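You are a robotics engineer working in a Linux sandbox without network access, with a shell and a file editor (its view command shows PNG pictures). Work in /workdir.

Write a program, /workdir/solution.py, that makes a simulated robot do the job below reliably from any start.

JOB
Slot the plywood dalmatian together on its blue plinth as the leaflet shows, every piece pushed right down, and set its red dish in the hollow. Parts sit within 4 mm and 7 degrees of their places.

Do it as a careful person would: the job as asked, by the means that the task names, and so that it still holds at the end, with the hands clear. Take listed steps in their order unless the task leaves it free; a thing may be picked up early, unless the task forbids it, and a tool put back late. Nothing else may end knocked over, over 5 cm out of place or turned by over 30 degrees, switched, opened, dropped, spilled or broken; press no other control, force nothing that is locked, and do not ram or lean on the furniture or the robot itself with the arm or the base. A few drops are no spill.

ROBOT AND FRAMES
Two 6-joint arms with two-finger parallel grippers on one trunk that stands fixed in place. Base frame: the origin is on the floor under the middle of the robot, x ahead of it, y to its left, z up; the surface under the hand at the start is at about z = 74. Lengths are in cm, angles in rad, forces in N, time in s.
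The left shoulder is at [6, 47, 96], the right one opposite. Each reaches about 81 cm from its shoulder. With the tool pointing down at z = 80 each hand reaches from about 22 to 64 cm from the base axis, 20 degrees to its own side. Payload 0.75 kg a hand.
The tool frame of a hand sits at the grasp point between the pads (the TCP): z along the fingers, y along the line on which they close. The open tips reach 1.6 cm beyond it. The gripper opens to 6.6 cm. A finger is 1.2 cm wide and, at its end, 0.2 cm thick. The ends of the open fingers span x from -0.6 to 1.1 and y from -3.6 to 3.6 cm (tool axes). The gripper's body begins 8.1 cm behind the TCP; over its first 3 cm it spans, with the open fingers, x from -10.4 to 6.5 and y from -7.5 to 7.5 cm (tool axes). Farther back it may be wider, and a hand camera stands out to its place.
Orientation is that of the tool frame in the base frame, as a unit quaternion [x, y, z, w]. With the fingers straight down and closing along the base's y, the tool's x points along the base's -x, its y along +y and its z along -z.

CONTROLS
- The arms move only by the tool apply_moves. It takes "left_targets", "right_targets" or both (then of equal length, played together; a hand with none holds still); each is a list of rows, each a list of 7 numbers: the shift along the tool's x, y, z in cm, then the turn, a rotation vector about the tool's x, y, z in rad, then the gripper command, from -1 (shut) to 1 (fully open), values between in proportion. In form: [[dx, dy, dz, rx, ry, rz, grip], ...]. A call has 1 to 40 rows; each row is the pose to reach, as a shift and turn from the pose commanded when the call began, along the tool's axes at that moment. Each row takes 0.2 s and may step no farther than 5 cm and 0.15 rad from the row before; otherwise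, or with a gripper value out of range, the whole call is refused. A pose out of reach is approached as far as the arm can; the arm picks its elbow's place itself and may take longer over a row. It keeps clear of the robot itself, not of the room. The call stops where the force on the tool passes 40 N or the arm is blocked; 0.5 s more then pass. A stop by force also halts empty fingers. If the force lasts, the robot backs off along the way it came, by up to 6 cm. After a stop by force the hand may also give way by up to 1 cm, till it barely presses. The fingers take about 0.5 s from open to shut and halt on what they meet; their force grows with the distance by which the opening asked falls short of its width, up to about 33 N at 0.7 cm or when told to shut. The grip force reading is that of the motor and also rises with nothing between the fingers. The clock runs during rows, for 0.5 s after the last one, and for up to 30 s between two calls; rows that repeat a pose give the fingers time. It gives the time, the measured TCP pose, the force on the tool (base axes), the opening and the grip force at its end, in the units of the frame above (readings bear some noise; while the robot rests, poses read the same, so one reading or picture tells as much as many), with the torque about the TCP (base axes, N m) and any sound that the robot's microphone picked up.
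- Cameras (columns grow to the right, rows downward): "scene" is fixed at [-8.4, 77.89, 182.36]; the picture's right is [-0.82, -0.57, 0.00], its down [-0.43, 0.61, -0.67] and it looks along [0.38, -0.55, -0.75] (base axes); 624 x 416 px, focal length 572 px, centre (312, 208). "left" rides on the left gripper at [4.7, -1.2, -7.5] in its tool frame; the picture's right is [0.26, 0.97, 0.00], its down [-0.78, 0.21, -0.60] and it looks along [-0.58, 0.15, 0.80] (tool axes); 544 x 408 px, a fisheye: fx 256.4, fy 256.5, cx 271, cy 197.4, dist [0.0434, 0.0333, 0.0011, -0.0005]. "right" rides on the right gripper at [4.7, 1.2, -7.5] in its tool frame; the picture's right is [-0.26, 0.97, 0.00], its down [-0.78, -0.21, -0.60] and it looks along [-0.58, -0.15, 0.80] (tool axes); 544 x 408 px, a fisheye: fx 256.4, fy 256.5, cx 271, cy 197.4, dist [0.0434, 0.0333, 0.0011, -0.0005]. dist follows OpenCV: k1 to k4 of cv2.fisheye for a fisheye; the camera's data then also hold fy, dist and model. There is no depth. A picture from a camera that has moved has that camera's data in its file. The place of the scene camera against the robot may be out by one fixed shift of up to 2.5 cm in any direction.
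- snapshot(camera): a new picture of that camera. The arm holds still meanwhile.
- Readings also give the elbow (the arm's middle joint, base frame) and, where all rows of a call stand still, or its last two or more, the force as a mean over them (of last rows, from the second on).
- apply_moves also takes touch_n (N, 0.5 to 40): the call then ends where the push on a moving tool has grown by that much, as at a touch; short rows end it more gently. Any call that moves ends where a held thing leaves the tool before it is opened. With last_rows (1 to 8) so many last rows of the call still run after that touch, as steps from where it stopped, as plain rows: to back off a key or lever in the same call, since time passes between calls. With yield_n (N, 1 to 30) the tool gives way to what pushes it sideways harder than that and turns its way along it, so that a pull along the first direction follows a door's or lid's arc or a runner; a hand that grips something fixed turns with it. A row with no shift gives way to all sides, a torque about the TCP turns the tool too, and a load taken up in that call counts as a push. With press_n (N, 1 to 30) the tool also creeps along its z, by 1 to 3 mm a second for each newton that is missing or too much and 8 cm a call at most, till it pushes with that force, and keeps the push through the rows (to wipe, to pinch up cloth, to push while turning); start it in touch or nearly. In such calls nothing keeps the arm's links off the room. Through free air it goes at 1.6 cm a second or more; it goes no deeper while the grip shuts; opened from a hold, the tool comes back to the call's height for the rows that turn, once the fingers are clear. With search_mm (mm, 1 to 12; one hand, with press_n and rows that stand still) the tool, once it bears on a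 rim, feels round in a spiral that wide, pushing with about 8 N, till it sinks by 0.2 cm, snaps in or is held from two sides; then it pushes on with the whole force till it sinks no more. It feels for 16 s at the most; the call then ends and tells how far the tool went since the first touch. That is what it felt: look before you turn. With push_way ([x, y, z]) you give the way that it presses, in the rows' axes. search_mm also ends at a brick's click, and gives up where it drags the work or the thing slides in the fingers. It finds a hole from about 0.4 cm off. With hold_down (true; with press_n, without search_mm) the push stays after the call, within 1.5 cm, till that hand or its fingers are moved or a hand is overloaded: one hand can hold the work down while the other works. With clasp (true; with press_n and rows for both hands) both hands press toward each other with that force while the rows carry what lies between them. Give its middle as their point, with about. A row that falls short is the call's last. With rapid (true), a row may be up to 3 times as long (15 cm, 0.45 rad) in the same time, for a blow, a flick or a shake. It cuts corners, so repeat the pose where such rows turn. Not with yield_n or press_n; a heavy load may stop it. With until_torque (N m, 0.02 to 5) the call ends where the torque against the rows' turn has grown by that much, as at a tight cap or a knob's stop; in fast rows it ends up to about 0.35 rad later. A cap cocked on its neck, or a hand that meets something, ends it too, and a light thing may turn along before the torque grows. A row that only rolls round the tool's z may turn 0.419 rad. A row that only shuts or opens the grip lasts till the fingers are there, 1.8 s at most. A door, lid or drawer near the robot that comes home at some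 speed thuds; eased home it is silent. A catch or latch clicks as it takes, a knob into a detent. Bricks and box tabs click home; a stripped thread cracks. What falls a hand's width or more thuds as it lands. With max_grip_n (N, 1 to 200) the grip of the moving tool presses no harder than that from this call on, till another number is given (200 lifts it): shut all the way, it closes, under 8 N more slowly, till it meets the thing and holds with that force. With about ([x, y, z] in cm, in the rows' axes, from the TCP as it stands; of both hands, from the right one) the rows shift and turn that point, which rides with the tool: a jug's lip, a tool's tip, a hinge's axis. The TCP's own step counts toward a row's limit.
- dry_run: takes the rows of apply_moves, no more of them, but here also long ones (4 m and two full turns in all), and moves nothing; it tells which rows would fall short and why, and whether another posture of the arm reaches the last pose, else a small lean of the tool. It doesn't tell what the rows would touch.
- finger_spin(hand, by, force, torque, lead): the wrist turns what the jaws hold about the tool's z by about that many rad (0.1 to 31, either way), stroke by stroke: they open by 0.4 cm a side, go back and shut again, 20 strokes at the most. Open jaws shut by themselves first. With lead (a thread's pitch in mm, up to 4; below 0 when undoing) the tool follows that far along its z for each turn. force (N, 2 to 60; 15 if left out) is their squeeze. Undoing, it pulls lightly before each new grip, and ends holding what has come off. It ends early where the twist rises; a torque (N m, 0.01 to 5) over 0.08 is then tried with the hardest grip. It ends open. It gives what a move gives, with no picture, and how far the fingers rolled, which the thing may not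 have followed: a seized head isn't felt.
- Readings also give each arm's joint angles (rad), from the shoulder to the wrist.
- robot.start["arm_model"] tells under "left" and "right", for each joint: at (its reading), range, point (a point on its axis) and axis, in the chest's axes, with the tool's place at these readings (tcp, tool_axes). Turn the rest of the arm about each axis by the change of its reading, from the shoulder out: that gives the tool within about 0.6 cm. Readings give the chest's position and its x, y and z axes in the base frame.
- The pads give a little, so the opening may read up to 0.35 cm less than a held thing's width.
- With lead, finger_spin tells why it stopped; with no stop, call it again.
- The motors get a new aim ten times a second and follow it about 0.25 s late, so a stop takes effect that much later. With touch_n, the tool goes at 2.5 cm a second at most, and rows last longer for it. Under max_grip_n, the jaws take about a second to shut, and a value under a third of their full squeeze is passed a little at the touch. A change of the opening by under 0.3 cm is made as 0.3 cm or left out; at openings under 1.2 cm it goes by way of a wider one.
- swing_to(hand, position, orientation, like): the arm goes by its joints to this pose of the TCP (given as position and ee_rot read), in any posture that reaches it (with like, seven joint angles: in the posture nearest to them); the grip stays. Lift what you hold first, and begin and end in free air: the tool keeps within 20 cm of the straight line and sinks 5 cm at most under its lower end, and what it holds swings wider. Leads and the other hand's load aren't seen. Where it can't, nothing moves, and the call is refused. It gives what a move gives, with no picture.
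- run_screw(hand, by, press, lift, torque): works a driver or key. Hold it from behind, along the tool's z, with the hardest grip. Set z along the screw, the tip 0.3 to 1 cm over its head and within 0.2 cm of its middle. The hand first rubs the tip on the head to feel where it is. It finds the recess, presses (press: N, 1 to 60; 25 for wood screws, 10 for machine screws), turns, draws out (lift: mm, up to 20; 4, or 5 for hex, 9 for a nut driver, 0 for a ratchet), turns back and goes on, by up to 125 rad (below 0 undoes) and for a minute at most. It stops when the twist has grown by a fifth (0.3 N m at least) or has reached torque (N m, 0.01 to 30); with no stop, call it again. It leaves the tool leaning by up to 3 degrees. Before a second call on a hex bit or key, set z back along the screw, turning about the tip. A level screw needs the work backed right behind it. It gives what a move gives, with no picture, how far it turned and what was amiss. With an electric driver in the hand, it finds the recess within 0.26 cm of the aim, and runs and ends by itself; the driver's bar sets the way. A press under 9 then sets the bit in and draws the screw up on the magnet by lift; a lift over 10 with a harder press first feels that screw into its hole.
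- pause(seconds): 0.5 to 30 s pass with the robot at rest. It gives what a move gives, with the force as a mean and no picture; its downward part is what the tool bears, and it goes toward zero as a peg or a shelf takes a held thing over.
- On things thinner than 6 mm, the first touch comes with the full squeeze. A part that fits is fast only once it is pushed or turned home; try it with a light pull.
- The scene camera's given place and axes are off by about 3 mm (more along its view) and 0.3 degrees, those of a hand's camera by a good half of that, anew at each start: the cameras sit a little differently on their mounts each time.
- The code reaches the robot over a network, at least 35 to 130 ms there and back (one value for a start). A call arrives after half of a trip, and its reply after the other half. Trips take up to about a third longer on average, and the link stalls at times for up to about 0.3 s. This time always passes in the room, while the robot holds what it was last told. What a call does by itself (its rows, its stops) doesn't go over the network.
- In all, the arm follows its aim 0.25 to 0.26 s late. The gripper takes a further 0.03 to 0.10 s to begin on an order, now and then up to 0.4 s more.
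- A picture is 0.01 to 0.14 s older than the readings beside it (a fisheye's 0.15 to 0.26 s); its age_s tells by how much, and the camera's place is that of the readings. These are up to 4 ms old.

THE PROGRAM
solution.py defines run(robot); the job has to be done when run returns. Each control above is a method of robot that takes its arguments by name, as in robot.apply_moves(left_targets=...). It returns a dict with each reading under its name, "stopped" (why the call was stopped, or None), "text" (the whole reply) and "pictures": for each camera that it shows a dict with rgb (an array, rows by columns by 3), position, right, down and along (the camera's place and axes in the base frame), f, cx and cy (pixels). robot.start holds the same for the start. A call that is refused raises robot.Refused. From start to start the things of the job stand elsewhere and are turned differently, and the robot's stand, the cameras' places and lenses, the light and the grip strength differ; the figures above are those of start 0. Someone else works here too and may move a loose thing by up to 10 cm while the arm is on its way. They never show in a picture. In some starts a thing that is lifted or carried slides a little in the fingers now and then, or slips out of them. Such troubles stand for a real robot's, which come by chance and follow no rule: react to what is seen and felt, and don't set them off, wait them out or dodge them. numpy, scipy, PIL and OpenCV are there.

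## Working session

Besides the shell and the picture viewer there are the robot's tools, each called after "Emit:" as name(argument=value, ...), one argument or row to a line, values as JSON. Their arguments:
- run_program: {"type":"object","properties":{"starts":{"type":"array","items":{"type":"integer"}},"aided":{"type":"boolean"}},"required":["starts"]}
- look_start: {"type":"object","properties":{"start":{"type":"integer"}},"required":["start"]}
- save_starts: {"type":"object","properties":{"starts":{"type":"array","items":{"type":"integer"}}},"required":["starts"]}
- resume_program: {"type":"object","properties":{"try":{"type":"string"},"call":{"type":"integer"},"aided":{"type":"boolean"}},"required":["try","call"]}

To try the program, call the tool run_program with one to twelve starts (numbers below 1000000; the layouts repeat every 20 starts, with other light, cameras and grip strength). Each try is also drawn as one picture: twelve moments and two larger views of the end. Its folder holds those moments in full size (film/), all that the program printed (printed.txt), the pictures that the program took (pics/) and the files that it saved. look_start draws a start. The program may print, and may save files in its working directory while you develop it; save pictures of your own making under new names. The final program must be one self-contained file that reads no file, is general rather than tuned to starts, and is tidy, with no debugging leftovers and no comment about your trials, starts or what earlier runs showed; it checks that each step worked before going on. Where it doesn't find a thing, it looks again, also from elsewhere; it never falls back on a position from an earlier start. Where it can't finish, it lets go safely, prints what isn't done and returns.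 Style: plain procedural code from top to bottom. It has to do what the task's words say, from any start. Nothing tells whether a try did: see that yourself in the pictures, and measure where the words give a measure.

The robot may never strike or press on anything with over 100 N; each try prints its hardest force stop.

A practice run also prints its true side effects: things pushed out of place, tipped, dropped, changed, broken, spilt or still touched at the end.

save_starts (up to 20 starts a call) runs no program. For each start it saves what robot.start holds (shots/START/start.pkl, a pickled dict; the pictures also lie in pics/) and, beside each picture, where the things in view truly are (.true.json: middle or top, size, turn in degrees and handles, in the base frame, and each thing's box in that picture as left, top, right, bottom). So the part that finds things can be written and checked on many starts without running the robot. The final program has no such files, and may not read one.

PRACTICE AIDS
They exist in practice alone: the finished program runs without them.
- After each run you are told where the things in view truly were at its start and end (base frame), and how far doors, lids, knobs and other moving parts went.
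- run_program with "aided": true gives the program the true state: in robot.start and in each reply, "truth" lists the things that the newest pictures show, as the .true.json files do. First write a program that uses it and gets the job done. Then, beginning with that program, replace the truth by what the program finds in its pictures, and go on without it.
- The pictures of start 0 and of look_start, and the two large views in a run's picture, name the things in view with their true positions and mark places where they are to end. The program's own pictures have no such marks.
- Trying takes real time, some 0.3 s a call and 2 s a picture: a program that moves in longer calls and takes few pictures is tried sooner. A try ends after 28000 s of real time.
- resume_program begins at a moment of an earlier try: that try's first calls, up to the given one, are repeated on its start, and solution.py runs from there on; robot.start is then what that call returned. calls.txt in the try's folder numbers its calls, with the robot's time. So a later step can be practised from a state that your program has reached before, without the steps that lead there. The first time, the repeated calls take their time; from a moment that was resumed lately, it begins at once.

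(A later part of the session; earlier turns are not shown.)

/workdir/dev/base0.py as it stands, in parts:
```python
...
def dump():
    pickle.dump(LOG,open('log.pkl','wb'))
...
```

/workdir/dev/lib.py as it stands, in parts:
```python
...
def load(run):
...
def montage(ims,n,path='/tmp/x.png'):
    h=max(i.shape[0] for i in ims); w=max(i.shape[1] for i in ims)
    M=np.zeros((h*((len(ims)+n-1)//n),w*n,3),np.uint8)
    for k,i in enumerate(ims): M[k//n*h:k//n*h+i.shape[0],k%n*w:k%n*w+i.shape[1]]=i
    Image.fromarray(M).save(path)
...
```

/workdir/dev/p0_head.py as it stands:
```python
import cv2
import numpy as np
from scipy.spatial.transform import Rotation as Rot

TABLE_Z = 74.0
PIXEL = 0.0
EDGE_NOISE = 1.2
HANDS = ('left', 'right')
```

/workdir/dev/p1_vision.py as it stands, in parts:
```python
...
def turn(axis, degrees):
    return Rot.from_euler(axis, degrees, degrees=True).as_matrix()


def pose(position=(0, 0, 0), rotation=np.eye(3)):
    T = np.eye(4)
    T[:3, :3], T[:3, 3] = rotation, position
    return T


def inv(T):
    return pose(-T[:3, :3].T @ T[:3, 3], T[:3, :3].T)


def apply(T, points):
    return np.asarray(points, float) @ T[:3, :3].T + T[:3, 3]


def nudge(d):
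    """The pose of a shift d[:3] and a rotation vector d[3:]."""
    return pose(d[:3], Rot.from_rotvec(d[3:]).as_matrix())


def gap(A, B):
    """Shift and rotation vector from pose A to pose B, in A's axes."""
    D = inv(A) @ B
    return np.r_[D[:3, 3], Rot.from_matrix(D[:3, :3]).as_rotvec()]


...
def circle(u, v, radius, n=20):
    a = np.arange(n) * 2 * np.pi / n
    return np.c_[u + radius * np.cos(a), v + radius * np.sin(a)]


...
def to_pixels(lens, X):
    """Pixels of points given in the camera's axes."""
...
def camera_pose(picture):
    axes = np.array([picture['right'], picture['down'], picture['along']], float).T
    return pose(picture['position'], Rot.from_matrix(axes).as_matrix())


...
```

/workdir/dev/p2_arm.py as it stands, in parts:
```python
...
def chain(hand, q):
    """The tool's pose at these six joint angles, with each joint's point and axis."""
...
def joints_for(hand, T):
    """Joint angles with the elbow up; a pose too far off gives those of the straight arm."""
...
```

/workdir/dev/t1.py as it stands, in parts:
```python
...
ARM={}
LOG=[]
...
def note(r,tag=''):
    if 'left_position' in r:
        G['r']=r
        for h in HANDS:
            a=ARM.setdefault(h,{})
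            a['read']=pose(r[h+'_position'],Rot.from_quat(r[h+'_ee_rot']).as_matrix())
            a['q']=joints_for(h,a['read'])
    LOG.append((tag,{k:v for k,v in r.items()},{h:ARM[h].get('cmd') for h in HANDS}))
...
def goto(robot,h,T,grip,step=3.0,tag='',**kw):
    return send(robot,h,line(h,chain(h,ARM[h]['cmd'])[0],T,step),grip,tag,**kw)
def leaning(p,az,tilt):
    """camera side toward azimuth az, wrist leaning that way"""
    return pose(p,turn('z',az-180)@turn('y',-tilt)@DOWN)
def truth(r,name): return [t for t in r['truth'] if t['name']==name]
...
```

```bash
cd /workdir; python3 - <<'E'
exec(open('dev/lib.py').read())
L=pickle.load(open('runs/007_start3/log.pkl','rb'))
prev=None
np.set_printoptions(precision=1,suppress=True,linewidth=200,formatter={'float':lambda x:f'{x:6.1f}'})
n=0
for t,r,c in L:
    if t=='fine':
        q=joints_for('right',pose(r['right_position'],Rot.from_quat(r['right_ee_rot']).as_matrix()))
        qr=np.delete(r['right_joint angles'],2)
        if n==0: print(qr*100)
        if prev is not None and n<24: print('dcmd',(c['right']-prev[1])*1e3,'dqr',(qr-prev[0])*1e3,'q-qr',(q-qr)*1e3, r['clock'], r['left_position'],r['left_ee_rot'],r['left_joint angles'][4:])
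        n+=1
        prev=(qr,c['right'])
E
```

```text
[  92.3   54.6  134.4   -4.5   72.3    7.2]
dcmd [  10.6    2.6   -3.9    7.1    9.2    5.1] dqr [   0.0    2.0    0.0   15.0    5.0    3.0] q-qr [  -0.8   -0.2   -0.5    1.4   -1.0   -1.7] 7.2 [29.85, 40.08, 99.92] [-0.001, 1.0, -0.005, 0.001] [0.01, 1.354, 0.272]
dcmd [   2.7    1.5   -3.4   -5.1    0.0    3.8] dqr [   2.0    0.0   -2.0    0.0    0.0    0.0] q-qr [  -1.0    0.5    0.6    0.8   -0.5   -1.5] 8.4 [29.84, 40.09, 99.92] [-0.001, 1.0, -0.005, 0.0] [0.01, 1.354, 0.272]
dcmd [   1.2    1.0   -2.7   -9.2    0.0    3.6] dqr [   5.0    0.0    0.0  -19.0    3.0    7.0] q-qr [  -0.1    0.3    0.8   -0.9   -1.1    4.4] 9.5 [29.83, 40.1, 99.91] [-0.001, 1.0, -0.005, 0.0] [0.01, 1.354, 0.272]
dcmd [   0.0  -48.5   47.6   10.8  -13.0  -15.8] dqr [   0.0  -21.0   30.0    0.0  -10.0    0.0] q-qr [   1.7   -0.4    0.8   -3.2   -1.2    5.3] 10.7 [29.82, 40.1, 99.91] [-0.001, 1.0, -0.005, 0.0] [0.01, 1.354, 0.272]
dcmd [  -7.6   31.4  -25.0   14.5   -0.7   -9.5] dqr [   0.0    2.0   -2.0   19.0   -5.0  -17.0] q-qr [   0.7    0.8   -2.0    0.7   -0.2    0.7] 11.8 [29.81, 40.11, 99.9] [-0.001, 1.0, -0.005, 0.0] [0.01, 1.354, 0.272]
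dcmd [  -0.6    0.7   -1.6   -8.6    5.9   15.5] dqr [   0.0    2.0   -3.0    2.0    7.0    3.0] q-qr [   1.0   -0.4   -1.0   -2.2   -1.4    1.2] 13.0 [29.81, 40.11, 99.9] [-0.001, 1.0, -0.005, 0.0] [0.01, 1.354, 0.272]
dcmd [  -0.8    0.0    0.0   -3.2   -4.0    5.0] dqr [   0.0    1.0   -6.0   -2.0   -6.0    2.0] q-qr [   0.3    0.3    1.2    0.5   -0.4    0.1] 14.2 [29.8, 40.12, 99.9] [-0.001, 1.0, -0.005, 0.0] [0.01, 1.354, 0.272]
dcmd [  -7.3   21.8  -61.5   -1.0   42.4  -21.2] dqr [  -7.0   18.0  -47.0    0.0   33.0  -11.0] q-qr [   0.6   -0.5    0.3   -0.0   -0.4    1.1] 15.3 [29.8, 40.12, 99.9] [-0.001, 1.0, -0.005, 0.0] [0.01, 1.354, 0.272]
dcmd [  -0.5    2.3   -7.9   -1.1    7.5   15.7] dqr [   0.0    7.0  -19.0  -10.0   16.0   14.0] q-qr [   0.7   -0.8   -0.4   -2.1    0.7    0.6] 16.5 [29.78, 40.12, 99.87] [-0.001, 1.0, -0.005, 0.0] [0.01, 1.354, 0.272]
dcmd [  -0.6  -31.2   28.7   12.9   -7.7  -13.7] dqr [   0.0    0.0    4.0   12.0    2.0   -8.0] q-qr [   0.4   -0.8    0.0   -1.5   -1.3    2.4] 17.6 [29.78, 40.12, 99.87] [-0.001, 1.0, -0.005, 0.0] [0.01, 1.354, 0.272]
dcmd [   0.0   -3.1    4.4   -4.7   -6.2   -2.2] dqr [  -1.0   -9.0   12.0    0.0   -9.0   -2.0] q-qr [  -0.4    0.4   -0.3    1.7    0.9   -1.7] 18.8 [29.77, 40.12, 99.87] [-0.001, 1.0, -0.005, 0.0] [0.01, 1.354, 0.272]
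dcmd [  23.1   -7.1   37.5  -30.5  -32.1   43.5] dqr [  15.0   -5.0   38.0  -33.0  -35.0   40.0] q-qr [  -0.8   -1.2    0.5    3.0   -0.4   -1.7] 19.9 [29.77, 40.13, 99.87] [-0.001, 1.0, -0.005, 0.0] [0.01, 1.354, 0.272]
dcmd [ -11.0    0.0  -20.9    0.0    7.4   -6.6] dqr [   0.0   -2.0  -10.0    0.0   11.0   -4.0] q-qr [  -0.7   -0.1   -0.7    0.7   -0.2    0.4] 21.1 [29.76, 40.13, 99.87] [-0.001, 1.0, -0.005, 0.0] [0.01, 1.354, 0.271]
dcmd [  -0.6   28.1   20.6    6.3   -5.6    0.0] dqr [  -2.0    0.0   12.0    0.0   -9.0    2.0] q-qr [   0.1    1.1    0.1    0.2   -0.6    0.8] 22.2 [29.76, 40.13, 99.87] [-0.001, 1.0, -0.005, 0.0] [0.01, 1.354, 0.271]
dcmd [   0.0    0.0  -14.4    2.4    0.4   -0.1] dqr [  -1.0    2.0   -4.0    5.0    5.0    0.0] q-qr [   0.1    1.3   -1.8    1.1    2.7    1.6] 23.4 [29.76, 40.14, 99.87] [-0.001, 1.0, -0.005, 0.0] [0.01, 1.354, 0.271]
dcmd [  -9.9  -36.8   23.5   22.6   -3.2  -30.7] dqr [ -12.0  -12.0   13.0   28.0   -8.0  -35.0] q-qr [  -1.0   -0.5    1.2    2.1   -1.4   -1.0] 24.5 [29.75, 40.14, 99.87] [-0.001, 1.0, -0.005, 0.0] [0.01, 1.354, 0.271]
dcmd [  11.6   28.4  -10.5   -7.7   -4.5    8.3] dqr [   1.0    1.0    1.0   -5.0   -6.0    7.0] q-qr [  -0.0    0.6    0.7    1.9   -1.5   -1.0] 25.7 [29.75, 40.14, 99.87] [-0.001, 1.0, -0.006, 0.0] [0.012, 1.354, 0.271]
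dcmd [   1.9    0.0   -2.2   -1.5    7.0   -3.5] dqr [   0.0    4.0   -3.0   -2.0   11.0    0.0] q-qr [   0.7   -0.8    1.3    1.8   -2.4   -0.2] 26.9 [29.75, 40.15, 99.87] [-0.001, 1.0, -0.006, 0.0] [0.012, 1.354, 0.271]
dcmd [   1.3  -26.2    0.0    0.0    1.1   -1.2] dqr [   4.0    0.0   -2.0   -5.0   -2.0    0.0] q-qr [  -0.7   -0.3   -0.1    0.9   -1.9   -1.6] 28.0 [29.75, 40.15, 99.87] [-0.001, 1.0, -0.006, 0.0] [0.012, 1.354, 0.271]
dcmd [   0.0   46.3  -41.0   -9.7   22.3   11.7] dqr [   0.0   14.0  -26.0   -5.0   14.0    2.0] q-qr [  -0.4   -1.3    0.5    1.2   -1.6   -1.2] 29.2 [29.75, 40.15, 99.88] [-0.001, 1.0, -0.006, 0.0] [0.012, 1.354, 0.271]
dcmd [ -10.3    3.7   -9.8    3.2    8.2    4.3] dqr [   0.0    7.0  -18.0    5.0   12.0    0.0] q-qr [  -1.3   -0.5    1.6    2.0    0.2   -0.1] 30.3 [29.75, 40.15, 99.88] [-0.001, 1.0, -0.006, 0.0] [0.012, 1.354, 0.271]
dcmd [   0.0  -31.6   18.9   -3.4   -4.6    3.5] dqr [   0.0    0.0    0.0    0.0    7.0    0.0] q-qr [  -1.6   -0.3    1.1    3.2   -2.1   -3.1] 31.5 [29.76, 40.16, 99.88] [-0.001, 1.0, -0.006, 0.0] [0.012, 1.354, 0.271]
dcmd [   0.0   -2.6    4.1   -4.8   -6.6    5.8] dqr [   0.0   -5.0    4.0  -16.0  -10.0   23.0] q-qr [  -1.2   -1.4    1.6   -0.2   -3.2   -0.0] 32.6 [29.76, 40.16, 99.89] [-0.001, 1.0, -0.006, 0.001] [0.012, 1.354, 0.271]
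```

```bash
cd /workdir; cat > dev/feas.py <<'E'
import json,glob,numpy as np,sys
from scipy.optimize import differential_evolution
SH={'L':np.array([6,47,96.]),'R':np.array([6,-47,96.])}
def layout(s):
    T={}
    for f in glob.glob(f'shots/{s}/pics/*.true.json'):
        for t in json.load(open(f))['things']: T.setdefault(t['name'],t)
    P=T['blue dog plinth']; out={'P':(*P['centre'][:2],P['yaw'])}
    h=T['hind legs']; out['L']=(h['centre'][0]-7.5-0.8,h['centre'][1]-7.2,-90)
    b=T['backbone']; a=np.radians(b['yaw']); out['R']=(b['centre'][0]+8.3*np.sin(a),b['centre'][1]-8.3*np.cos(a),b['yaw'])
    return out
def rect(x,y,a,w,h):
    a=np.radians(a); R=np.array([[np.cos(a),-np.sin(a)],[np.sin(a),np.cos(a)]])
    return np.array([(-1,-1),(1,-1),(1,1),(-1,1)])*(w/2,h/2)@R.T+(x,y)
def sep(A,B):
    best=-1e9
    for P,Q in((A,B),(B,A)):
        for i in range(4):
            e=P[(i+1)%4]-P[i]; n=np.array([e[1],-e[0]])/np.hypot(*e); best=max(best,((Q-P[i])@n).min())
    return best
# name, arm, dog u of centre, cross, rack (u,v), grips [(u, z in rack, z at hover)]
ST=[('front','L',-6.4,1,(1,8.3),[(1.3,85.7,88)]),('hind','L',6.8,1,(-7.2,8.3),[(1.3,85.7,88)]),
('back','R',-.4,0,(0,8.3),[(-7.3,81,93.3),(-2.7,78.8,91),(1.7,78.8,91),(6.2,78.8,91)]),
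('rib1','L',-4.2,1,(-7.2,.8),[(1.5,80.7,93)]),('rib3','L',0.2,1,(8,.8),[(1.5,80.7,93)]),('rib5','L',4.6,1,(.8,.8),[(1.2,79.2,91.5)]),
('collar','R',-8.8,1,(8.4,.8),[(1.2,79.8,94.5)]),('rump','L',9,1,(8.2,8.3),[(1,80.2,91.5)]),
('tail','R',9.5,0,(2.2,.8),[(.8,80.5,93.7)]),('head','R',-10.7,0,(-6.2,.8),[(.3,81,98.3),(-3.2,79.6,96.9)]),
('bone','R',-13,1,(-6.2,-6.7),[(2,77.6,96.5)]),('ears','L',-9.2,1,(-7.2,-6.7),[(1.5,78.8,99)])]
def margins(lay,P,TM,detail=False):
    out=[];tau=np.radians(np.linspace(-TM,TM,15))
    a=np.radians(P[2]); U=np.array([np.cos(a),np.sin(a),0]); Vv=np.array([-U[1],U[0],0]); Z=np.array([0,0,1.])
    for n,arm,u,cross,(ru,rv),grips in ST:
        rk=lay[arm]; b=np.radians(rk[2]); RU=np.array([np.cos(b),np.sin(b),0]); RV=np.array([-RU[1],RU[0],0]); best=-99
        for gu,zr,zh in grips:
            g=np.sign(tau+1e-9)*gu if cross else gu+0*tau
            off=(g+20*np.sin(tau))[:,None]; up=20*np.cos(tau)[:,None]*Z
            mp=60.58-np.linalg.norm(np.r_[rk[:2],zr+3]+ru*RU+rv*RV+off*RU+up-SH[arm],axis=1)
            for flip in ((1,-1) if cross else (1,)):
                ml=60.58-np.linalg.norm(np.r_[P[:2],zh]+u*U+off*flip*(Vv if cross else U)+up-SH[arm],axis=1)
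                m=np.minimum(mp,ml)
                if m.max()>best: best=m.max(); d=(n,round(best,1),round(np.degrees(tau[m.argmax()])))
        out.append(d if detail else best)
    return out
if __name__=='__main__':
  TM=float(sys.argv[1]); slack=float(sys.argv[2])
  for s in (0,1,2,3,4,7,11,12,15,16,17,19):
    lay=layout(s); edge=lay['L'][0]-20.5
    def cost(P):
        A=rect(*P,30,13); pen=sum(max(0,.5-slack-sep(A,rect(*lay[k],24,21))) for k in 'LR')+max(0,edge-2-A[:,0].min())
        return -min(margins(lay,P,TM))+5*pen
    r=differential_evolution(cost,[(25,60),(-15,25),(-180,180)],seed=0,maxiter=25,popsize=12,tol=1e-3,polish=False)
    print(s,'orig',round(min(margins(lay,lay['P'],TM)),1),'best',r.x.round(0),round(-r.fun,1),[f'{n}:{m}/{t}' for n,m,t in sorted(margins(lay,r.x,TM,True),key=lambda d:d[1])[:4]])
E
python3 dev/feas.py 35 0 & python3 dev/feas.py 45 0 > /tmp/f45; wait; echo; cat /tmp/f45
```

```text
0 orig -16.3 best [37. -5. 20.] 7.4 ['rump:7.4/-35', 'tail:7.4/-35', 'back:8.2/-25', 'hind:9.2/35']
1 orig -15.1 best [27.  1. 69.] 7.0 ['tail:7.0/-35', 'ears:7.0/35', 'back:7.1/-10', 'head:11.5/15']
2 orig -11.2 best [42. -6. 30.] 5.4 ['ears:5.4/35', 'back:5.5/-10', 'tail:5.5/-35', 'rump:5.6/-35']
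3 orig 0.2 best [32. -6. 21.] 10.6 ['tail:10.6/-35', 'ears:10.6/35', 'rump:10.7/-35', 'rib5:11.9/35']
4 orig -20.4 best [29.  3. 87.] 4.2 ['back:4.2/-20', 'ears:4.3/35', 'tail:4.6/-35', 'head:9.2/15']
7 orig -5.1 best [37. -6. 26.] 8.2 ['tail:8.2/-35', 'ears:8.2/35', 'rump:8.3/-35', 'back:8.8/-10']
11 orig -26.0 best [36.  3.  2.] 1.0 ['tail:1.0/-35', 'back:2.4/-30', 'head:4.1/0', 'rump:9.4/35']
12 orig -20.5 best [47. -5. 10.] -1.6 ['back:-1.6/15', 'rump:-1.5/-35', 'tail:0.6/-35', 'hind:0.7/35']
15 orig -21.4 best [32.  3.  8.] 3.3 ['tail:3.3/-35', 'back:5.3/-30', 'head:6.8/0', 'rump:14.1/35']
16 orig -7.5 best [42. -6. 30.] 5.4 ['tail:5.4/-35', 'rump:5.5/-35', 'ears:5.5/35', 'back:6.6/-25']
17 orig -25.5 best [41. -2.  0.] 2.3 ['tail:2.3/-35', 'rump:2.4/35', 'back:3.1/-25', 'hind:4.8/35']
19 orig -9.7 best [41. -1.  1.] 1.9 ['back:1.9/-20', 'tail:2.0/-35', 'rump:2.8/35', 'head:4.9/10']

0 orig -15.9 best [38. -5. 18.] 8.1 ['back:8.1/-26', 'tail:9.4/-45', 'rump:9.6/-45', 'hind:11.4/-45']
1 orig -13.9 best [27.  1. 72.] 7.4 ['back:7.4/-19', 'ears:7.5/45', 'tail:8.2/-39', 'head:11.5/19']
2 orig -9.9 best [42. -8. 33.] 6.0 ['back:6.0/-19', 'ears:7.3/45', 'rump:8.4/-45', 'tail:8.6/-45']
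3 orig 2.3 best [32. -6. 22.] 13.5 ['tail:13.5/-45', 'back:13.6/-32', 'rump:13.6/-45', 'ears:13.6/45']
4 orig -19.3 best [28.  3. 88.] 4.3 ['back:4.3/-19', 'ears:4.6/45', 'tail:6.5/-39', 'head:8.9/19']
7 orig -4.4 best [37. -7. 38.] 8.6 ['back:8.6/-19', 'ears:8.7/45', 'tail:8.8/-39', 'rib1:11.9/45']
11 orig -25.6 best [28. 12. 90.] 0.6 ['tail:0.6/-45', 'back:1.4/-32', 'head:4.9/6', 'collar:8.8/45']
12 orig -19.9 best [46. -5.  1.] -1.3 ['back:-1.3/32', 'rump:-1.3/-45', 'tail:0.9/-32', 'hind:1.0/45']
15 orig -20.4 best [32.  3.  8.] 5.2 ['tail:5.2/-45', 'back:5.3/-32', 'head:6.9/0', 'rump:16.7/-45']
16 orig -5.5 best [43. -7. 35.] 6.6 ['back:6.6/-26', 'ears:7.1/45', 'tail:8.5/-45', 'hind:8.8/-45']
17 orig -25.5 best [33.  2. 87.] 3.5 ['back:3.5/-19', 'ears:3.5/45', 'tail:4.2/-39', 'head:7.1/19']
19 orig -8.0 best [33.  7. 92.] 1.1 ['back:1.1/-26', 'tail:2.3/-45', 'head:4.7/6', 'ears:6.5/45']
```

```bash
cd /workdir/dev; sed -n '1,/^def truth/p' t1.py > tbase.py; cat > t2.py <<'E'
def run(robot):
    note(robot.start,'start')
    for h in HANDS: ARM[h]['cmd']=ARM[h]['q'].copy()
    goto(robot,'left',leaning((30,40,100),180,0),1)
    h='right'; a=ARM[h]
    def plinth():
        P=truth(robot.snapshot(camera='scene'),'blue dog plinth')[0]; return pose(P['centre'],turn('z',P['yaw'])),(P['centre'],P['yaw'],P['tilt'])
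    B,_=plinth(); p=apply(B,(-11.17,-3.29,1.4)); az=200
    goto(robot,h,leaning(p+(0,0,6),az,0),-1)
    for z in np.arange(3,0.7,-.4):
        r=goto(robot,h,leaning(p+(0,0,z),az,0),-1,hold=2); print(round(z,1),a['read'][:3,3]-p,r['right_force'])
    T=leaning(p+(0,0,z),az,0)
    r=goto(robot,h,T,1,hold=5); print('open',a['read'][:3,3]-p,r['right_force'],r['right_gripper_width'],r['right_grasp_force'],plinth()[1])
    note(robot.snapshot(camera=h),'snap in hollow')
    B0=B
    for name,d in [('turn',(0,0,0,0,0,.15))]*4+[('back',(0,0,0,0,0,-.15))]*4+[('side',(0,2,0,0,0,0))]*3+[('fwd',(2,0,0,0,0,0))]*2:
        B=B@nudge(np.array(d,float))
        r=goto(robot,h,B@inv(B0)@T,1,step=.7,hold=2)
        print(name,B[:2,3],round(np.degrees(np.arctan2(B[1,0],B[0,0]))),plinth()[1],'lag',gap(chain(h,a['cmd'])[0],a['read'])*[1,1,1,57,57,57],r['right_force'],r['right_wrist_torque'],r['right_gripper_width'])
    T=chain(h,a['cmd'])[0]; goto(robot,h,T,-1,hold=3); T[2,3]+=6; goto(robot,h,T,-1)
    B,_=plinth()
    goto(robot,h,leaning(apply(B,(-10,-9,6)),270,15),-1)
    for v in (-9,-7.5,-6.5,-5.5,-4.5,-3.5,-2.5,-1.5):
        r=goto(robot,h,leaning(apply(B,(-10,v,1.0)),270,15),-1,step=.7,hold=2); print('push',apply(inv(B),a['read'][:3,3]),r['right_force'],plinth()[1])
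    T=chain(h,a['cmd'])[0]; T[2,3]+=6; goto(robot,h,T,-1)
    pickle.dump(LOG,open('log.pkl','wb'))
E
cat p0_head.py p1_vision.py p2_arm.py tbase.py t2.py > ../solution.py
```

```text
(no output)
```

Emit:
run_program(
  starts=[3],
  aided=true,
)

```text
start 3: the program ran to its end; ended at 59 s after 59 calls; force stops 0; side effects: none; picture: runs/008_start3/film.png
truly, at the start (base frame, cm): blue dog plinth middle [41.6, 0.6, 75.4], turned 2.0 degrees; hind legs middle [46.8, 38.7, 80.7], turned -90.0 degrees; front legs middle [46.8, 30.5, 80.7], turned -90.0 degrees; rump middle [46.8, 23.3, 77.9], turned -90.0 degrees; large rib middle [39.3, 38.7, 78.2], turned -90.0 degrees; small rib middle [39.3, 30.7, 77.4], turned -90.0 degrees; large rib middle [39.3, 23.5, 78.2], turned -90.0 degrees; black ears middle [31.8, 38.7, 77.3], turned -90.0 degrees; large rib middle [31.8, 30.5, 78.2], turned -90.0 degrees; small rib middle [31.8, 23.3, 77.4], turned -90.0 degrees; backbone middle [47.2, -29.6, 78.4], turned -94.0 degrees; dog head middle [40.2, -22.9, 78.5], turned -94.0 degrees; dog tail middle [39.6, -31.2, 78.5], turned -94.0 degrees; red collar middle [39.1, -37.5, 77.7], turned -94.0 degrees; plywood bone middle [32.8, -22.3, 76.7], turned -94.0 degrees; toy dog dish middle [32.8, -33.5, 76.4], turned -94.0 degrees
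truly, at the end (base frame, cm): blue dog plinth middle [44.4, 9.0, 75.4], turned -21.0 degrees; hind legs middle [47.1, 39.3, 80.7], turned -91.0 degrees; front legs middle [46.9, 31.1, 80.7], turned -91.0 degrees; rump middle [46.8, 23.9, 77.9], turned -91.0 degrees; large rib middle [39.6, 39.4, 78.2], turned -91.0 degrees; small rib middle [39.4, 31.4, 77.4], turned -91.0 degrees; large rib middle [39.3, 24.2, 78.2], turned -91.0 degrees; black ears middle [32.1, 39.6, 77.3], turned -91.0 degrees; large rib middle [31.9, 31.3, 78.2], turned -91.0 degrees; small rib middle [31.8, 24.2, 77.4], turned -91.0 degrees; backbone middle [47.2, -29.6, 78.4], turned -94.0 degrees; dog head middle [40.2, -22.9, 78.5], turned -94.0 degrees; dog tail middle [39.6, -31.2, 78.5], turned -94.0 degrees; red collar middle [39.1, -37.5, 77.7], turned -94.0 degrees; plywood bone middle [32.8, -22.3, 76.7], turned -94.0 degrees; toy dog dish middle [32.8, -33.5, 76.4], turned -94.0 degrees
6]
1.8 [0.25 0.12 2.25] [-2.5, -2.2, 1.4]
1.4 [0.34 0.31 2.1 ] [0.6, 1.6, 2.4]
1.0 [0.35 0.31 1.64] [0.2, 1.0, 1.8]
open [0.09 0.32 1.63] [-1.5, -1.7, 5.2] 3.84 0.1 ([41.7, 0.4, 75.4], 3.0, 0)
turn [41.6  0.6] 11 ([41.7, 0.3, 75.4], 4.0, 0) lag [-0.55 -0.04 -0.54 -0.38 -0.8   0.46] [1.3, 1.9, 4.6] [0.04, 0.15, -0.04] 6.59
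turn [41.6  0.6] 19 ([41.7, 0.3, 75.4], 4.0, 0) lag [-0.38  0.87 -0.52 -0.72 -1.08 -0.26] [1.9, 8.2, 4.0] [0.09, 0.12, -0.1] 6.6
turn [41.6  0.6] 28 ([41.7, 0.3, 75.4], 4.0, 0) lag [-0.53  1.22 -0.5  -0.53 -1.09 -0.52] [0.4, 7.4, 4.0] [0.11, 0.19, 0.0] 6.6
turn [41.6  0.6] 36 ([41.7, 0.0, 75.4], 5.0, 0) lag [-0.82  1.44 -0.47 -0.55 -1.43 -0.8 ] [0.9, 9.6, 2.8] [0.07, 0.13, -0.15] 6.6
back [41.6  0.6] 28 ([41.7, 0.0, 75.4], 5.0, 0) lag [-0.24 -0.22 -0.51 -0.27 -0.24 -0.01] [-0.9, -1.7, 5.5] [0.08, 0.2, 0.1] 6.59
back [41.6  0.6] 19 ([41.7, 0.0, 75.4], 5.0, 0) lag [-0.31 -0.9  -0.54  0.18 -0.18  0.46] [-2.1, -7.2, 5.5] [0.01, 0.11, 0.11] 6.56
back [41.6  0.6] 11 ([41.7, 0.0, 75.4], 5.0, 0) lag [-0.51 -0.73 -0.54  0.22 -0.41  0.57] [-2.6, -7.6, 5.3] [0.09, 0.03, 0.09] 6.56
back [41.6  0.6] 2 ([41.6, 0.6, 75.4], 3.0, 0) lag [-0.5  -1.   -0.6   0.49 -0.15  0.19] [-3.2, -12.2, 7.8] [0.22, 0.07, 0.17] 6.5
side [41.53  2.6 ] 2 ([41.6, 1.8, 75.4], -2.0, 0) lag [-0.44 -0.94 -0.61  0.62 -0.24  0.3 ] [-4.9, -15.1, 9.8] [0.31, 0.14, 0.2] 6.47
side [41.46  4.6 ] 2 ([41.7, 3.1, 75.4], -6.0, 0) lag [-0.57 -0.91 -0.63  0.51 -0.26  0.3 ] [-5.0, -13.7, 9.4] [0.23, 0.1, 0.11] 6.49
side [41.39  6.6 ] 2 ([41.8, 4.3, 75.4], -10.0, 0) lag [-0.74 -0.92 -0.65  0.51 -0.26  0.55] [-4.4, -14.0, 8.3] [0.27, 0.13, 0.09] 6.49
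fwd [43.39  6.67] 2 ([42.0, 4.7, 75.4], -12.0, 0) lag [ 0.59  0.38 -0.65  0.43  0.19 -1.09] [-8.1, -15.5, 8.4] [0.21, 0.02, 0.22] 6.5
fwd [45.39  6.74] 2 ([42.4, 5.2, 75.4], -14.0, 0) lag [ 1.65  1.55 -0.67 -0.1   0.56 -2.25] [-12.6, -14.8, 8.5] [0.27, 0.1, 0.29] 6.56
push [-9.94 -8.57  1.58] [-1.0, 0.3, 2.4] ([42.8, 5.3, 75.4], -14.0, 0)
push [-9.67 -7.67  1.22] [-4.3, -7.5, 2.6] ([42.8, 5.3, 75.4], -14.0, 0)
push [-9.54 -6.9   1.4 ] [-6.7, -12.0, 7.2] ([42.9, 5.6, 75.4], -15.0, 0)
push [-9.47 -5.89  1.41] [-6.5, -13.2, 8.8] ([43.2, 6.3, 75.4], -16.0, 0)
push [-9.32 -4.89  1.42] [-6.7, -14.1, 7.5] ([43.5, 7.1, 75.4], -18.0, 0)
push [-9.31 -3.93  1.4 ] [-6.5, -11.8, 7.7] ([43.8, 7.7, 75.4], -19.0, 0)
push [-9.28 -3.15  1.4 ] [-9.3, -20.7, 10.0] ([44.0, 8.3, 75.4], -20.0, 0)
push [-9.07 -2.29  1.39] [-8.9, -21.4, 11.3] ([44.4, 9.0, 75.4], -21.0, 0)
```

```bash
cd /workdir; head -24 runs/008_start3/printed.txt | cut -c1-190
```

```text
3.0 [0.26 0.11 3.74] [-1.9, -3.5, 1.4]
2.6 [0.26 0.11 3.22] [-2.4, -2.7, 0.8]
2.2 [0.28 0.18 2.79] [-0.2, -1.7, 1.6]
1.8 [0.25 0.12 2.25] [-2.5, -2.2, 1.4]
1.4 [0.34 0.31 2.1 ] [0.6, 1.6, 2.4]
1.0 [0.35 0.31 1.64] [0.2, 1.0, 1.8]
open [0.09 0.32 1.63] [-1.5, -1.7, 5.2] 3.84 0.1 ([41.7, 0.4, 75.4], 3.0, 0)
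turn [41.6  0.6] 11 ([41.7, 0.3, 75.4], 4.0, 0) lag [-0.55 -0.04 -0.54 -0.38 -0.8   0.46] [1.3, 1.9, 4.6] [0.04, 0.15, -0.04] 6.59
turn [41.6  0.6] 19 ([41.7, 0.3, 75.4], 4.0, 0) lag [-0.38  0.87 -0.52 -0.72 -1.08 -0.26] [1.9, 8.2, 4.0] [0.09, 0.12, -0.1] 6.6
turn [41.6  0.6] 28 ([41.7, 0.3, 75.4], 4.0, 0) lag [-0.53  1.22 -0.5  -0.53 -1.09 -0.52] [0.4, 7.4, 4.0] [0.11, 0.19, 0.0] 6.6
turn [41.6  0.6] 36 ([41.7, 0.0, 75.4], 5.0, 0) lag [-0.82  1.44 -0.47 -0.55 -1.43 -0.8 ] [0.9, 9.6, 2.8] [0.07, 0.13, -0.15] 6.6
back [41.6  0.6] 28 ([41.7, 0.0, 75.4], 5.0, 0) lag [-0.24 -0.22 -0.51 -0.27 -0.24 -0.01] [-0.9, -1.7, 5.5] [0.08, 0.2, 0.1] 6.59
back [41.6  0.6] 19 ([41.7, 0.0, 75.4], 5.0, 0) lag [-0.31 -0.9  -0.54  0.18 -0.18  0.46] [-2.1, -7.2, 5.5] [0.01, 0.11, 0.11] 6.56
back [41.6  0.6] 11 ([41.7, 0.0, 75.4], 5.0, 0) lag [-0.51 -0.73 -0.54  0.22 -0.41  0.57] [-2.6, -7.6, 5.3] [0.09, 0.03, 0.09] 6.56
back [41.6  0.6] 2 ([41.6, 0.6, 75.4], 3.0, 0) lag [-0.5  -1.   -0.6   0.49 -0.15  0.19] [-3.2, -12.2, 7.8] [0.22, 0.07, 0.17] 6.5
side [41.53  2.6 ] 2 ([41.6, 1.8, 75.4], -2.0, 0) lag [-0.44 -0.94 -0.61  0.62 -0.24  0.3 ] [-4.9, -15.1, 9.8] [0.31, 0.14, 0.2] 6.47
side [41.46  4.6 ] 2 ([41.7, 3.1, 75.4], -6.0, 0) lag [-0.57 -0.91 -0.63  0.51 -0.26  0.3 ] [-5.0, -13.7, 9.4] [0.23, 0.1, 0.11] 6.49
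side [41.39  6.6 ] 2 ([41.8, 4.3, 75.4], -10.0, 0) lag [-0.74 -0.92 -0.65  0.51 -0.26  0.55] [-4.4, -14.0, 8.3] [0.27, 0.13, 0.09] 6.49
fwd [43.39  6.67] 2 ([42.0, 4.7, 75.4], -12.0, 0) lag [ 0.59  0.38 -0.65  0.43  0.19 -1.09] [-8.1, -15.5, 8.4] [0.21, 0.02, 0.22] 6.5
fwd [45.39  6.74] 2 ([42.4, 5.2, 75.4], -14.0, 0) lag [ 1.65  1.55 -0.67 -0.1   0.56 -2.25] [-12.6, -14.8, 8.5] [0.27, 0.1, 0.29] 6.56
push [-9.94 -8.57  1.58] [-1.0, 0.3, 2.4] ([42.8, 5.3, 75.4], -14.0, 0)
push [-9.67 -7.67  1.22] [-4.3, -7.5, 2.6] ([42.8, 5.3, 75.4], -14.0, 0)
push [-9.54 -6.9   1.4 ] [-6.7, -12.0, 7.2] ([42.9, 5.6, 75.4], -15.0, 0)
push [-9.47 -5.89  1.41] [-6.5, -13.2, 8.8] ([43.2, 6.3, 75.4], -16.0, 0)
```

```bash
cd /workdir; ls runs/008_start3/pics | head; python3 - <<'E'
exec(open('dev/lib.py').read())
V=load('008_start3')
v=[v for v in V if v['hand']=='right'][0]
S=[v for v in V if v['hand']=='scene']
ims=[np.rot90(v['picture']['rgb'],2)]
for k in (1,5,12):
    s=S[k]; c=to_pixels(s['picture'],apply(inv(s['camera']),(31,-3,78))).astype(int)
    ims.append(cv2.resize(s['picture']['rgb'][max(0,c[1]-51):c[1]+51,max(0,c[0]-68):c[0]+68],None,fx=4,fy=4,interpolation=cv2.INTER_CUBIC))
montage(ims,2)
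E
```

```text
000_left.json
000_left.png
000_right.json
000_right.png
000_scene.json
000_scene.png
002_scene.json
002_scene.png
013_scene.json
013_scene.pngTraceback (most recent call last):
  File "<stdin>", line 7, in <module>
IndexError: list index out of range
```

View /tmp/x.png

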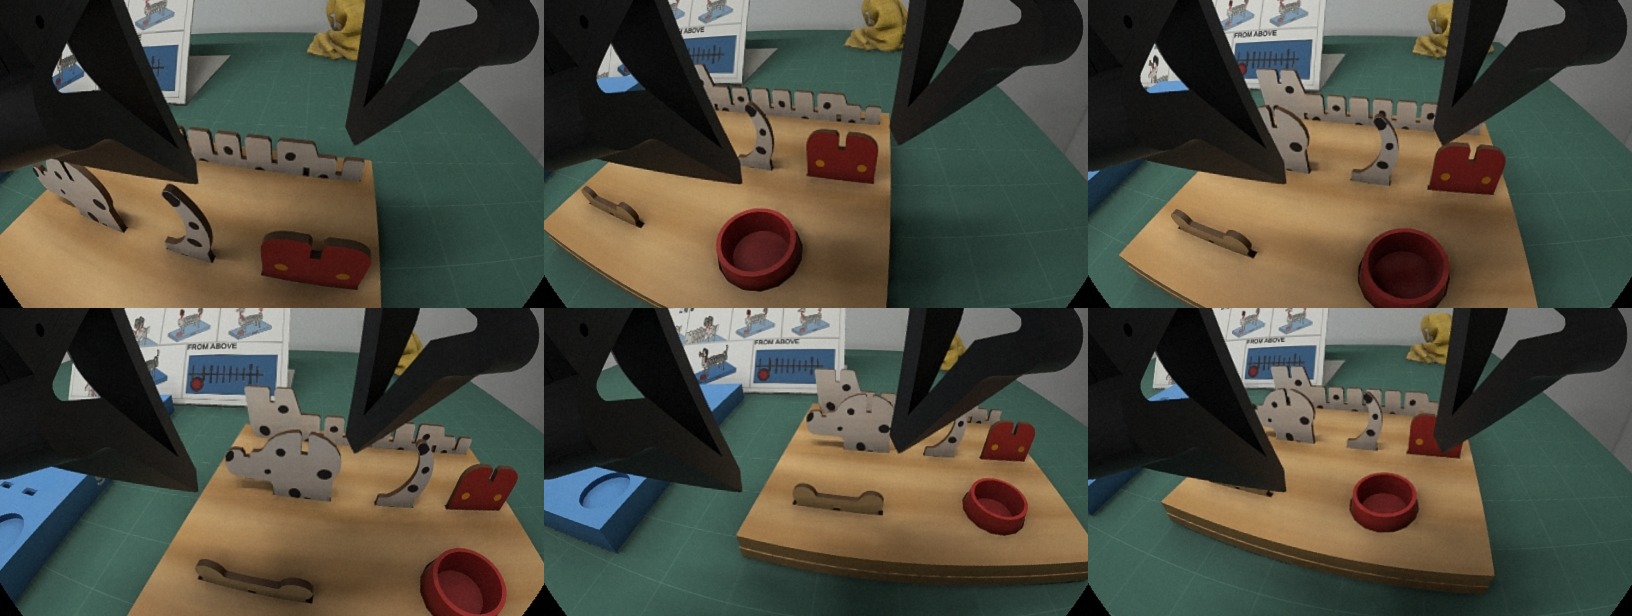

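```bash
cd /workdir; python3 - <<'E'
exec(open('dev/lib.py').read())
import glob
V=load('008_start3')
ims=[np.rot90(V[0]['picture']['rgb'],2)]
fs=sorted(glob.glob('runs/008_start3/pics/*scene.png'))
for k in (2,6,13):
    im=np.array(Image.open(fs[k]))[...,:3]; p=json.load(open(fs[k][:-3]+'json'))
    c=to_pixels(p,apply(inv(camera_pose(p)),(31,-3,78))).astype(int)
    ims.append(cv2.resize(im[max(0,c[1]-51):c[1]+51,max(0,c[0]-68):c[0]+68],None,fx=4,fy=4,interpolation=cv2.INTER_CUBIC))
montage(ims,2)
E
```

```text
(no output)
```

View /tmp/x.png

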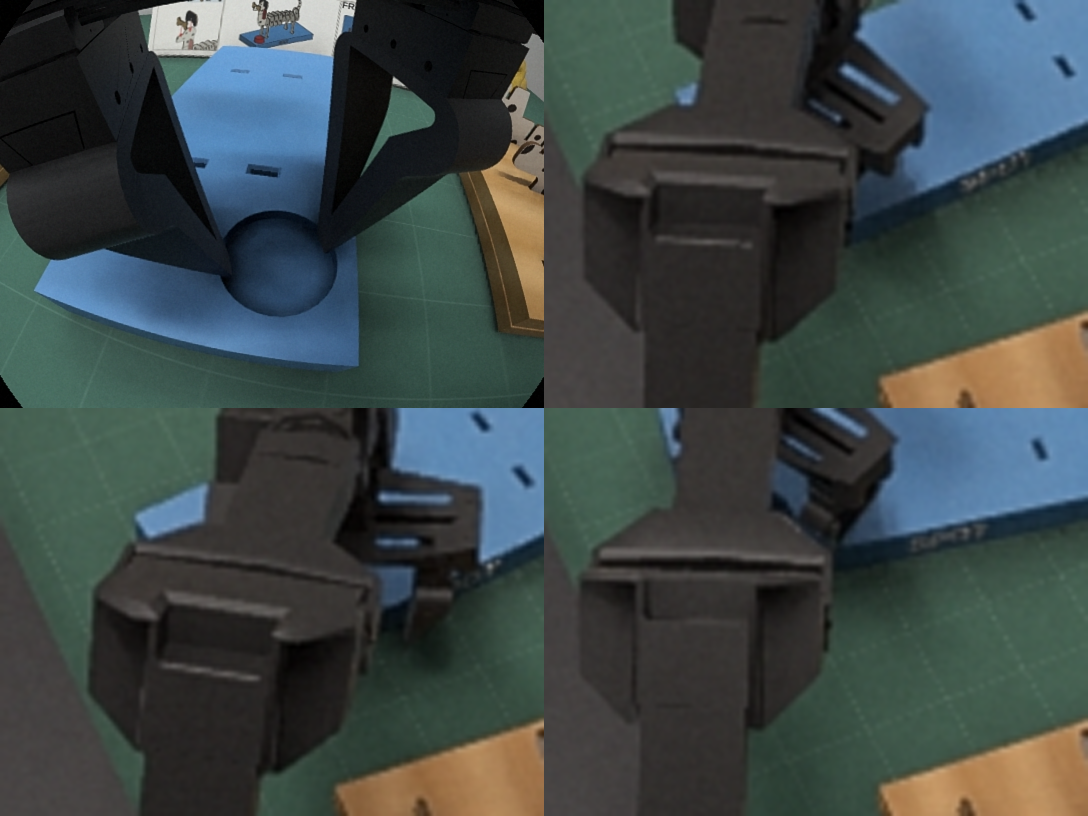

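```bash
cd /workdir; python3 - <<'E'
exec(open('dev/lib.py').read())
V=load('008_start3')[:1]+[v for v in load('005_start3') if v['hand']=='right']
print([(i,v['tag'],v['reading']['right_gripper_width']) for i,v in enumerate(V)])
pick=[]
for w in (6.6,3.84,3,0.35):
    pick.append(min(V,key=lambda v:abs(v['reading']['right_gripper_width']-w)))
pick.append([v for v in V if v['reading']['right_gripper_width']<.1][:1] or None)
ims=[]
for v in pick[:4]+(pick[4] or []):
    w=v['reading']['right_gripper_width']
    for s in (1,-1):
        z=6; c=to_pixels(v['picture'],apply(inv(v['mount']),(.5,s*w/2,1.2))).astype(int)
        im=(255*(cv2.resize(v['picture']['rgb'],None,fx=z,fy=z,interpolation=cv2.INTER_CUBIC)/255.)**.5).astype(np.uint8)
        for P,col in [((1.1,s*w/2,1.6),(255,0,0)),((-.6,s*w/2,1.6),(0,255,0)),((.6,s*w/2,1.6),(255,255,0)),((.6,s*w/2,2.1),(0,255,255)),((.6,s*w/2,0),(255,0,255))]:
            p=(to_pixels(v['picture'],apply(inv(v['mount']),P))+.5)*z-.5; cv2.circle(im,tuple(p.astype(int).tolist()),3,col,-1)
        ims.append(np.rot90(im[(c[1]-30)*z:(c[1]+30)*z,(c[0]-28)*z:(c[0]+28)*z],2))
montage(ims,4)
E
```

```text
[(0, 'in hollow', 3.84), (1, 'top', 6.6), (2, 'top', 6.6), (3, 'top', 6.6), (4, 'top', 6.6), (5, 'top', 6.6), (6, 'top', 6.6), (7, 'show hind legs', 6.6), (8, 'show hind legs', 6.6), (9, 'show hind legs', 6.6), (10, 'show front legs', 6.6), (11, 'show front legs', 6.6), (12, 'show front legs', 6.6), (13, 'show rump', 6.6), (14, 'show rump', 6.6), (15, 'show rump', 6.6), (16, 'show large rib', 6.6), (17, 'show large rib', 6.6), (18, 'show large rib', 6.6), (19, 'show small rib', 6.6), (20, 'show small rib', 6.6), (21, 'show small rib', 6.6), (22, 'show black ears', 6.6), (23, 'show black ears', 6.6), (24, 'show black ears', 6.6), (25, 'pre backbone',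 3.0), (26, 'grip backbone', 0.42), (27, 'held backbone', 0.29), (28, 'pre dog head', 2.97), (29, 'grip dog head', 0.41), (30, 'held dog head', 0.29), (31, 'pre dog tail', 2.97), (32, 'grip dog tail', 0.34), (33, 'held dog tail', 0.34), (34, 'pre red collar', 3.0), (35, 'grip red collar', 0.35), (36, 'held red collar', 0.31), (37, 'pre plywood bone', 2.97), (38, 'grip plywood bone', 0.0), (39, 'held plywood bone', 0.0)]
```

View /tmp/x.png

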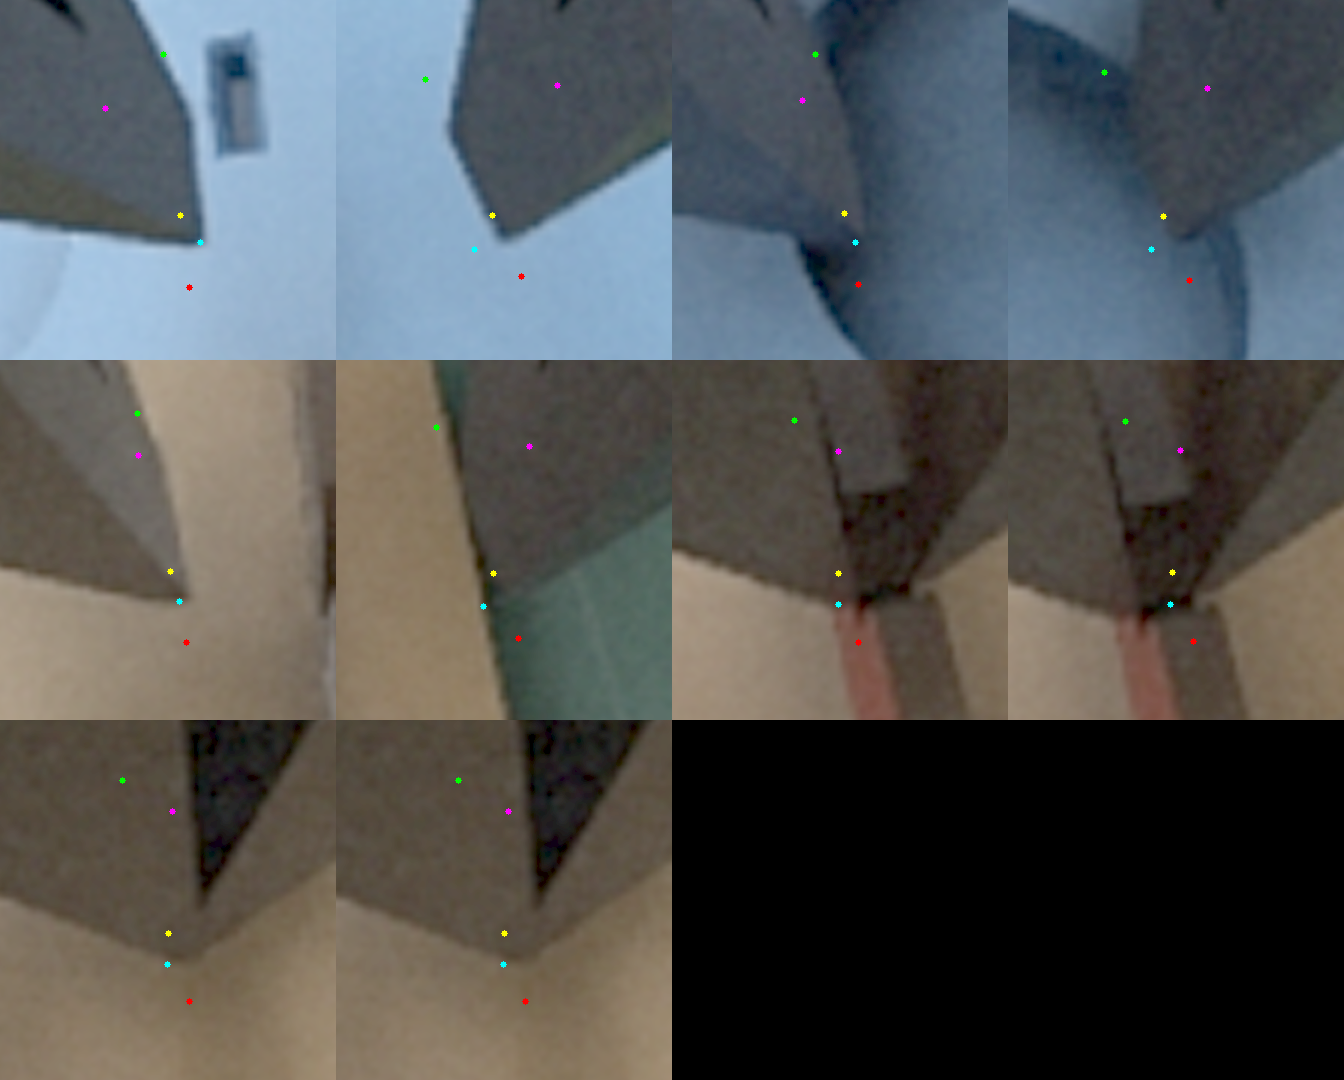

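```bash
cd /workdir; cat > dev/feas2.py <<'E'
from feas import *
TM=40
for over,shift in ((4,0),(4,3.5)):
  print('overhang',over,'rack shift',shift)
  for s in (11,12,15,17,19):
    lay0=layout(s); edge=lay0['L'][0]-20.5
    def mk(P):
        lay=dict(lay0); r=lay['R']; lay['R']=(r[0]+shift*np.cos(P[3]),r[1]+shift*np.sin(P[3]),r[2]); return lay
    def cost(P):
        lay=mk(P); A=rect(*P[:3],30,13); pen=sum(max(0,.5-sep(A,rect(*lay[k],24,21))) for k in 'LR')+max(0,edge-over-A[:,0].min())
        return -min(margins(lay,P,TM))+5*pen
    r=differential_evolution(cost,[(25,60),(-15,25),(-30,110),(2,5)],seed=0,maxiter=25,popsize=10,tol=1e-3,polish=False)
    print(s,'best',r.x.round(1),round(-r.fun,1),[f'{n}:{m}/{t}' for n,m,t in sorted(margins(mk(r.x),r.x,TM,True),key=lambda d:d[1])[:5]])
E
PYTHONPATH=dev python3 dev/feas2.py
```

```text
overhang 4 rack shift 0
11 best [34.3  3.3  1.3  3.7] 2.6 ['back:2.6/-29', 'tail:2.7/-40', 'head:4.1/0', 'rump:12.0/-40', 'front:13.0/-6']
12 best [41.6 -6.  63.2  3.1] -0.2 ['back:-0.2/40', 'ears:-0.1/40', 'tail:1.6/-23', 'hind:3.4/-17', 'front:4.1/-40']
15 best [29.8  2.7  8.2  3.6] 5.3 ['tail:5.3/-40', 'back:5.9/-29', 'head:7.5/0', 'rump:16.7/-40', 'front:17.6/-17']
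17 best [35.6 -1.4 68.1  4.3] 4.4 ['ears:4.4/40', 'back:4.5/-17', 'tail:5.0/-34', 'hind:8.2/6', 'head:8.5/23']
19 best [33.   0.1 80.1  2.5] 2.8 ['back:2.8/0', 'ears:2.9/40', 'tail:4.3/-34', 'front:7.9/-40', 'head:7.9/23']
overhang 4 rack shift 3.5
11 best [27.7  3.9 81.6  4.7] 5.5 ['back:5.5/-23', 'tail:6.2/-40', 'ears:6.9/40', 'head:9.3/11', 'front:12.2/-40']
12 best [36.   2.  88.1  3.5] 1.4 ['back:1.4/-17', 'ears:1.8/40', 'tail:3.3/-40', 'hind:3.4/-17', 'front:4.1/-40']
15 best [30.  -0.6 11.   4.8] 8.0 ['back:8.0/0', 'tail:8.3/-40', 'head:10.3/6', 'rump:15.0/-40', 'hind:17.1/40']
17 best [40.2 -4.5 14.1  4.4] 5.9 ['back:5.9/-23', 'rump:6.1/-40', 'tail:6.5/-40', 'hind:7.7/40', 'rib5:8.5/40']
19 best [39.6 -3.2  5.7  3.8] 5.0 ['back:5.0/-23', 'rump:5.1/-40', 'tail:5.5/-40', 'hind:7.4/40', 'head:8.0/6']
```

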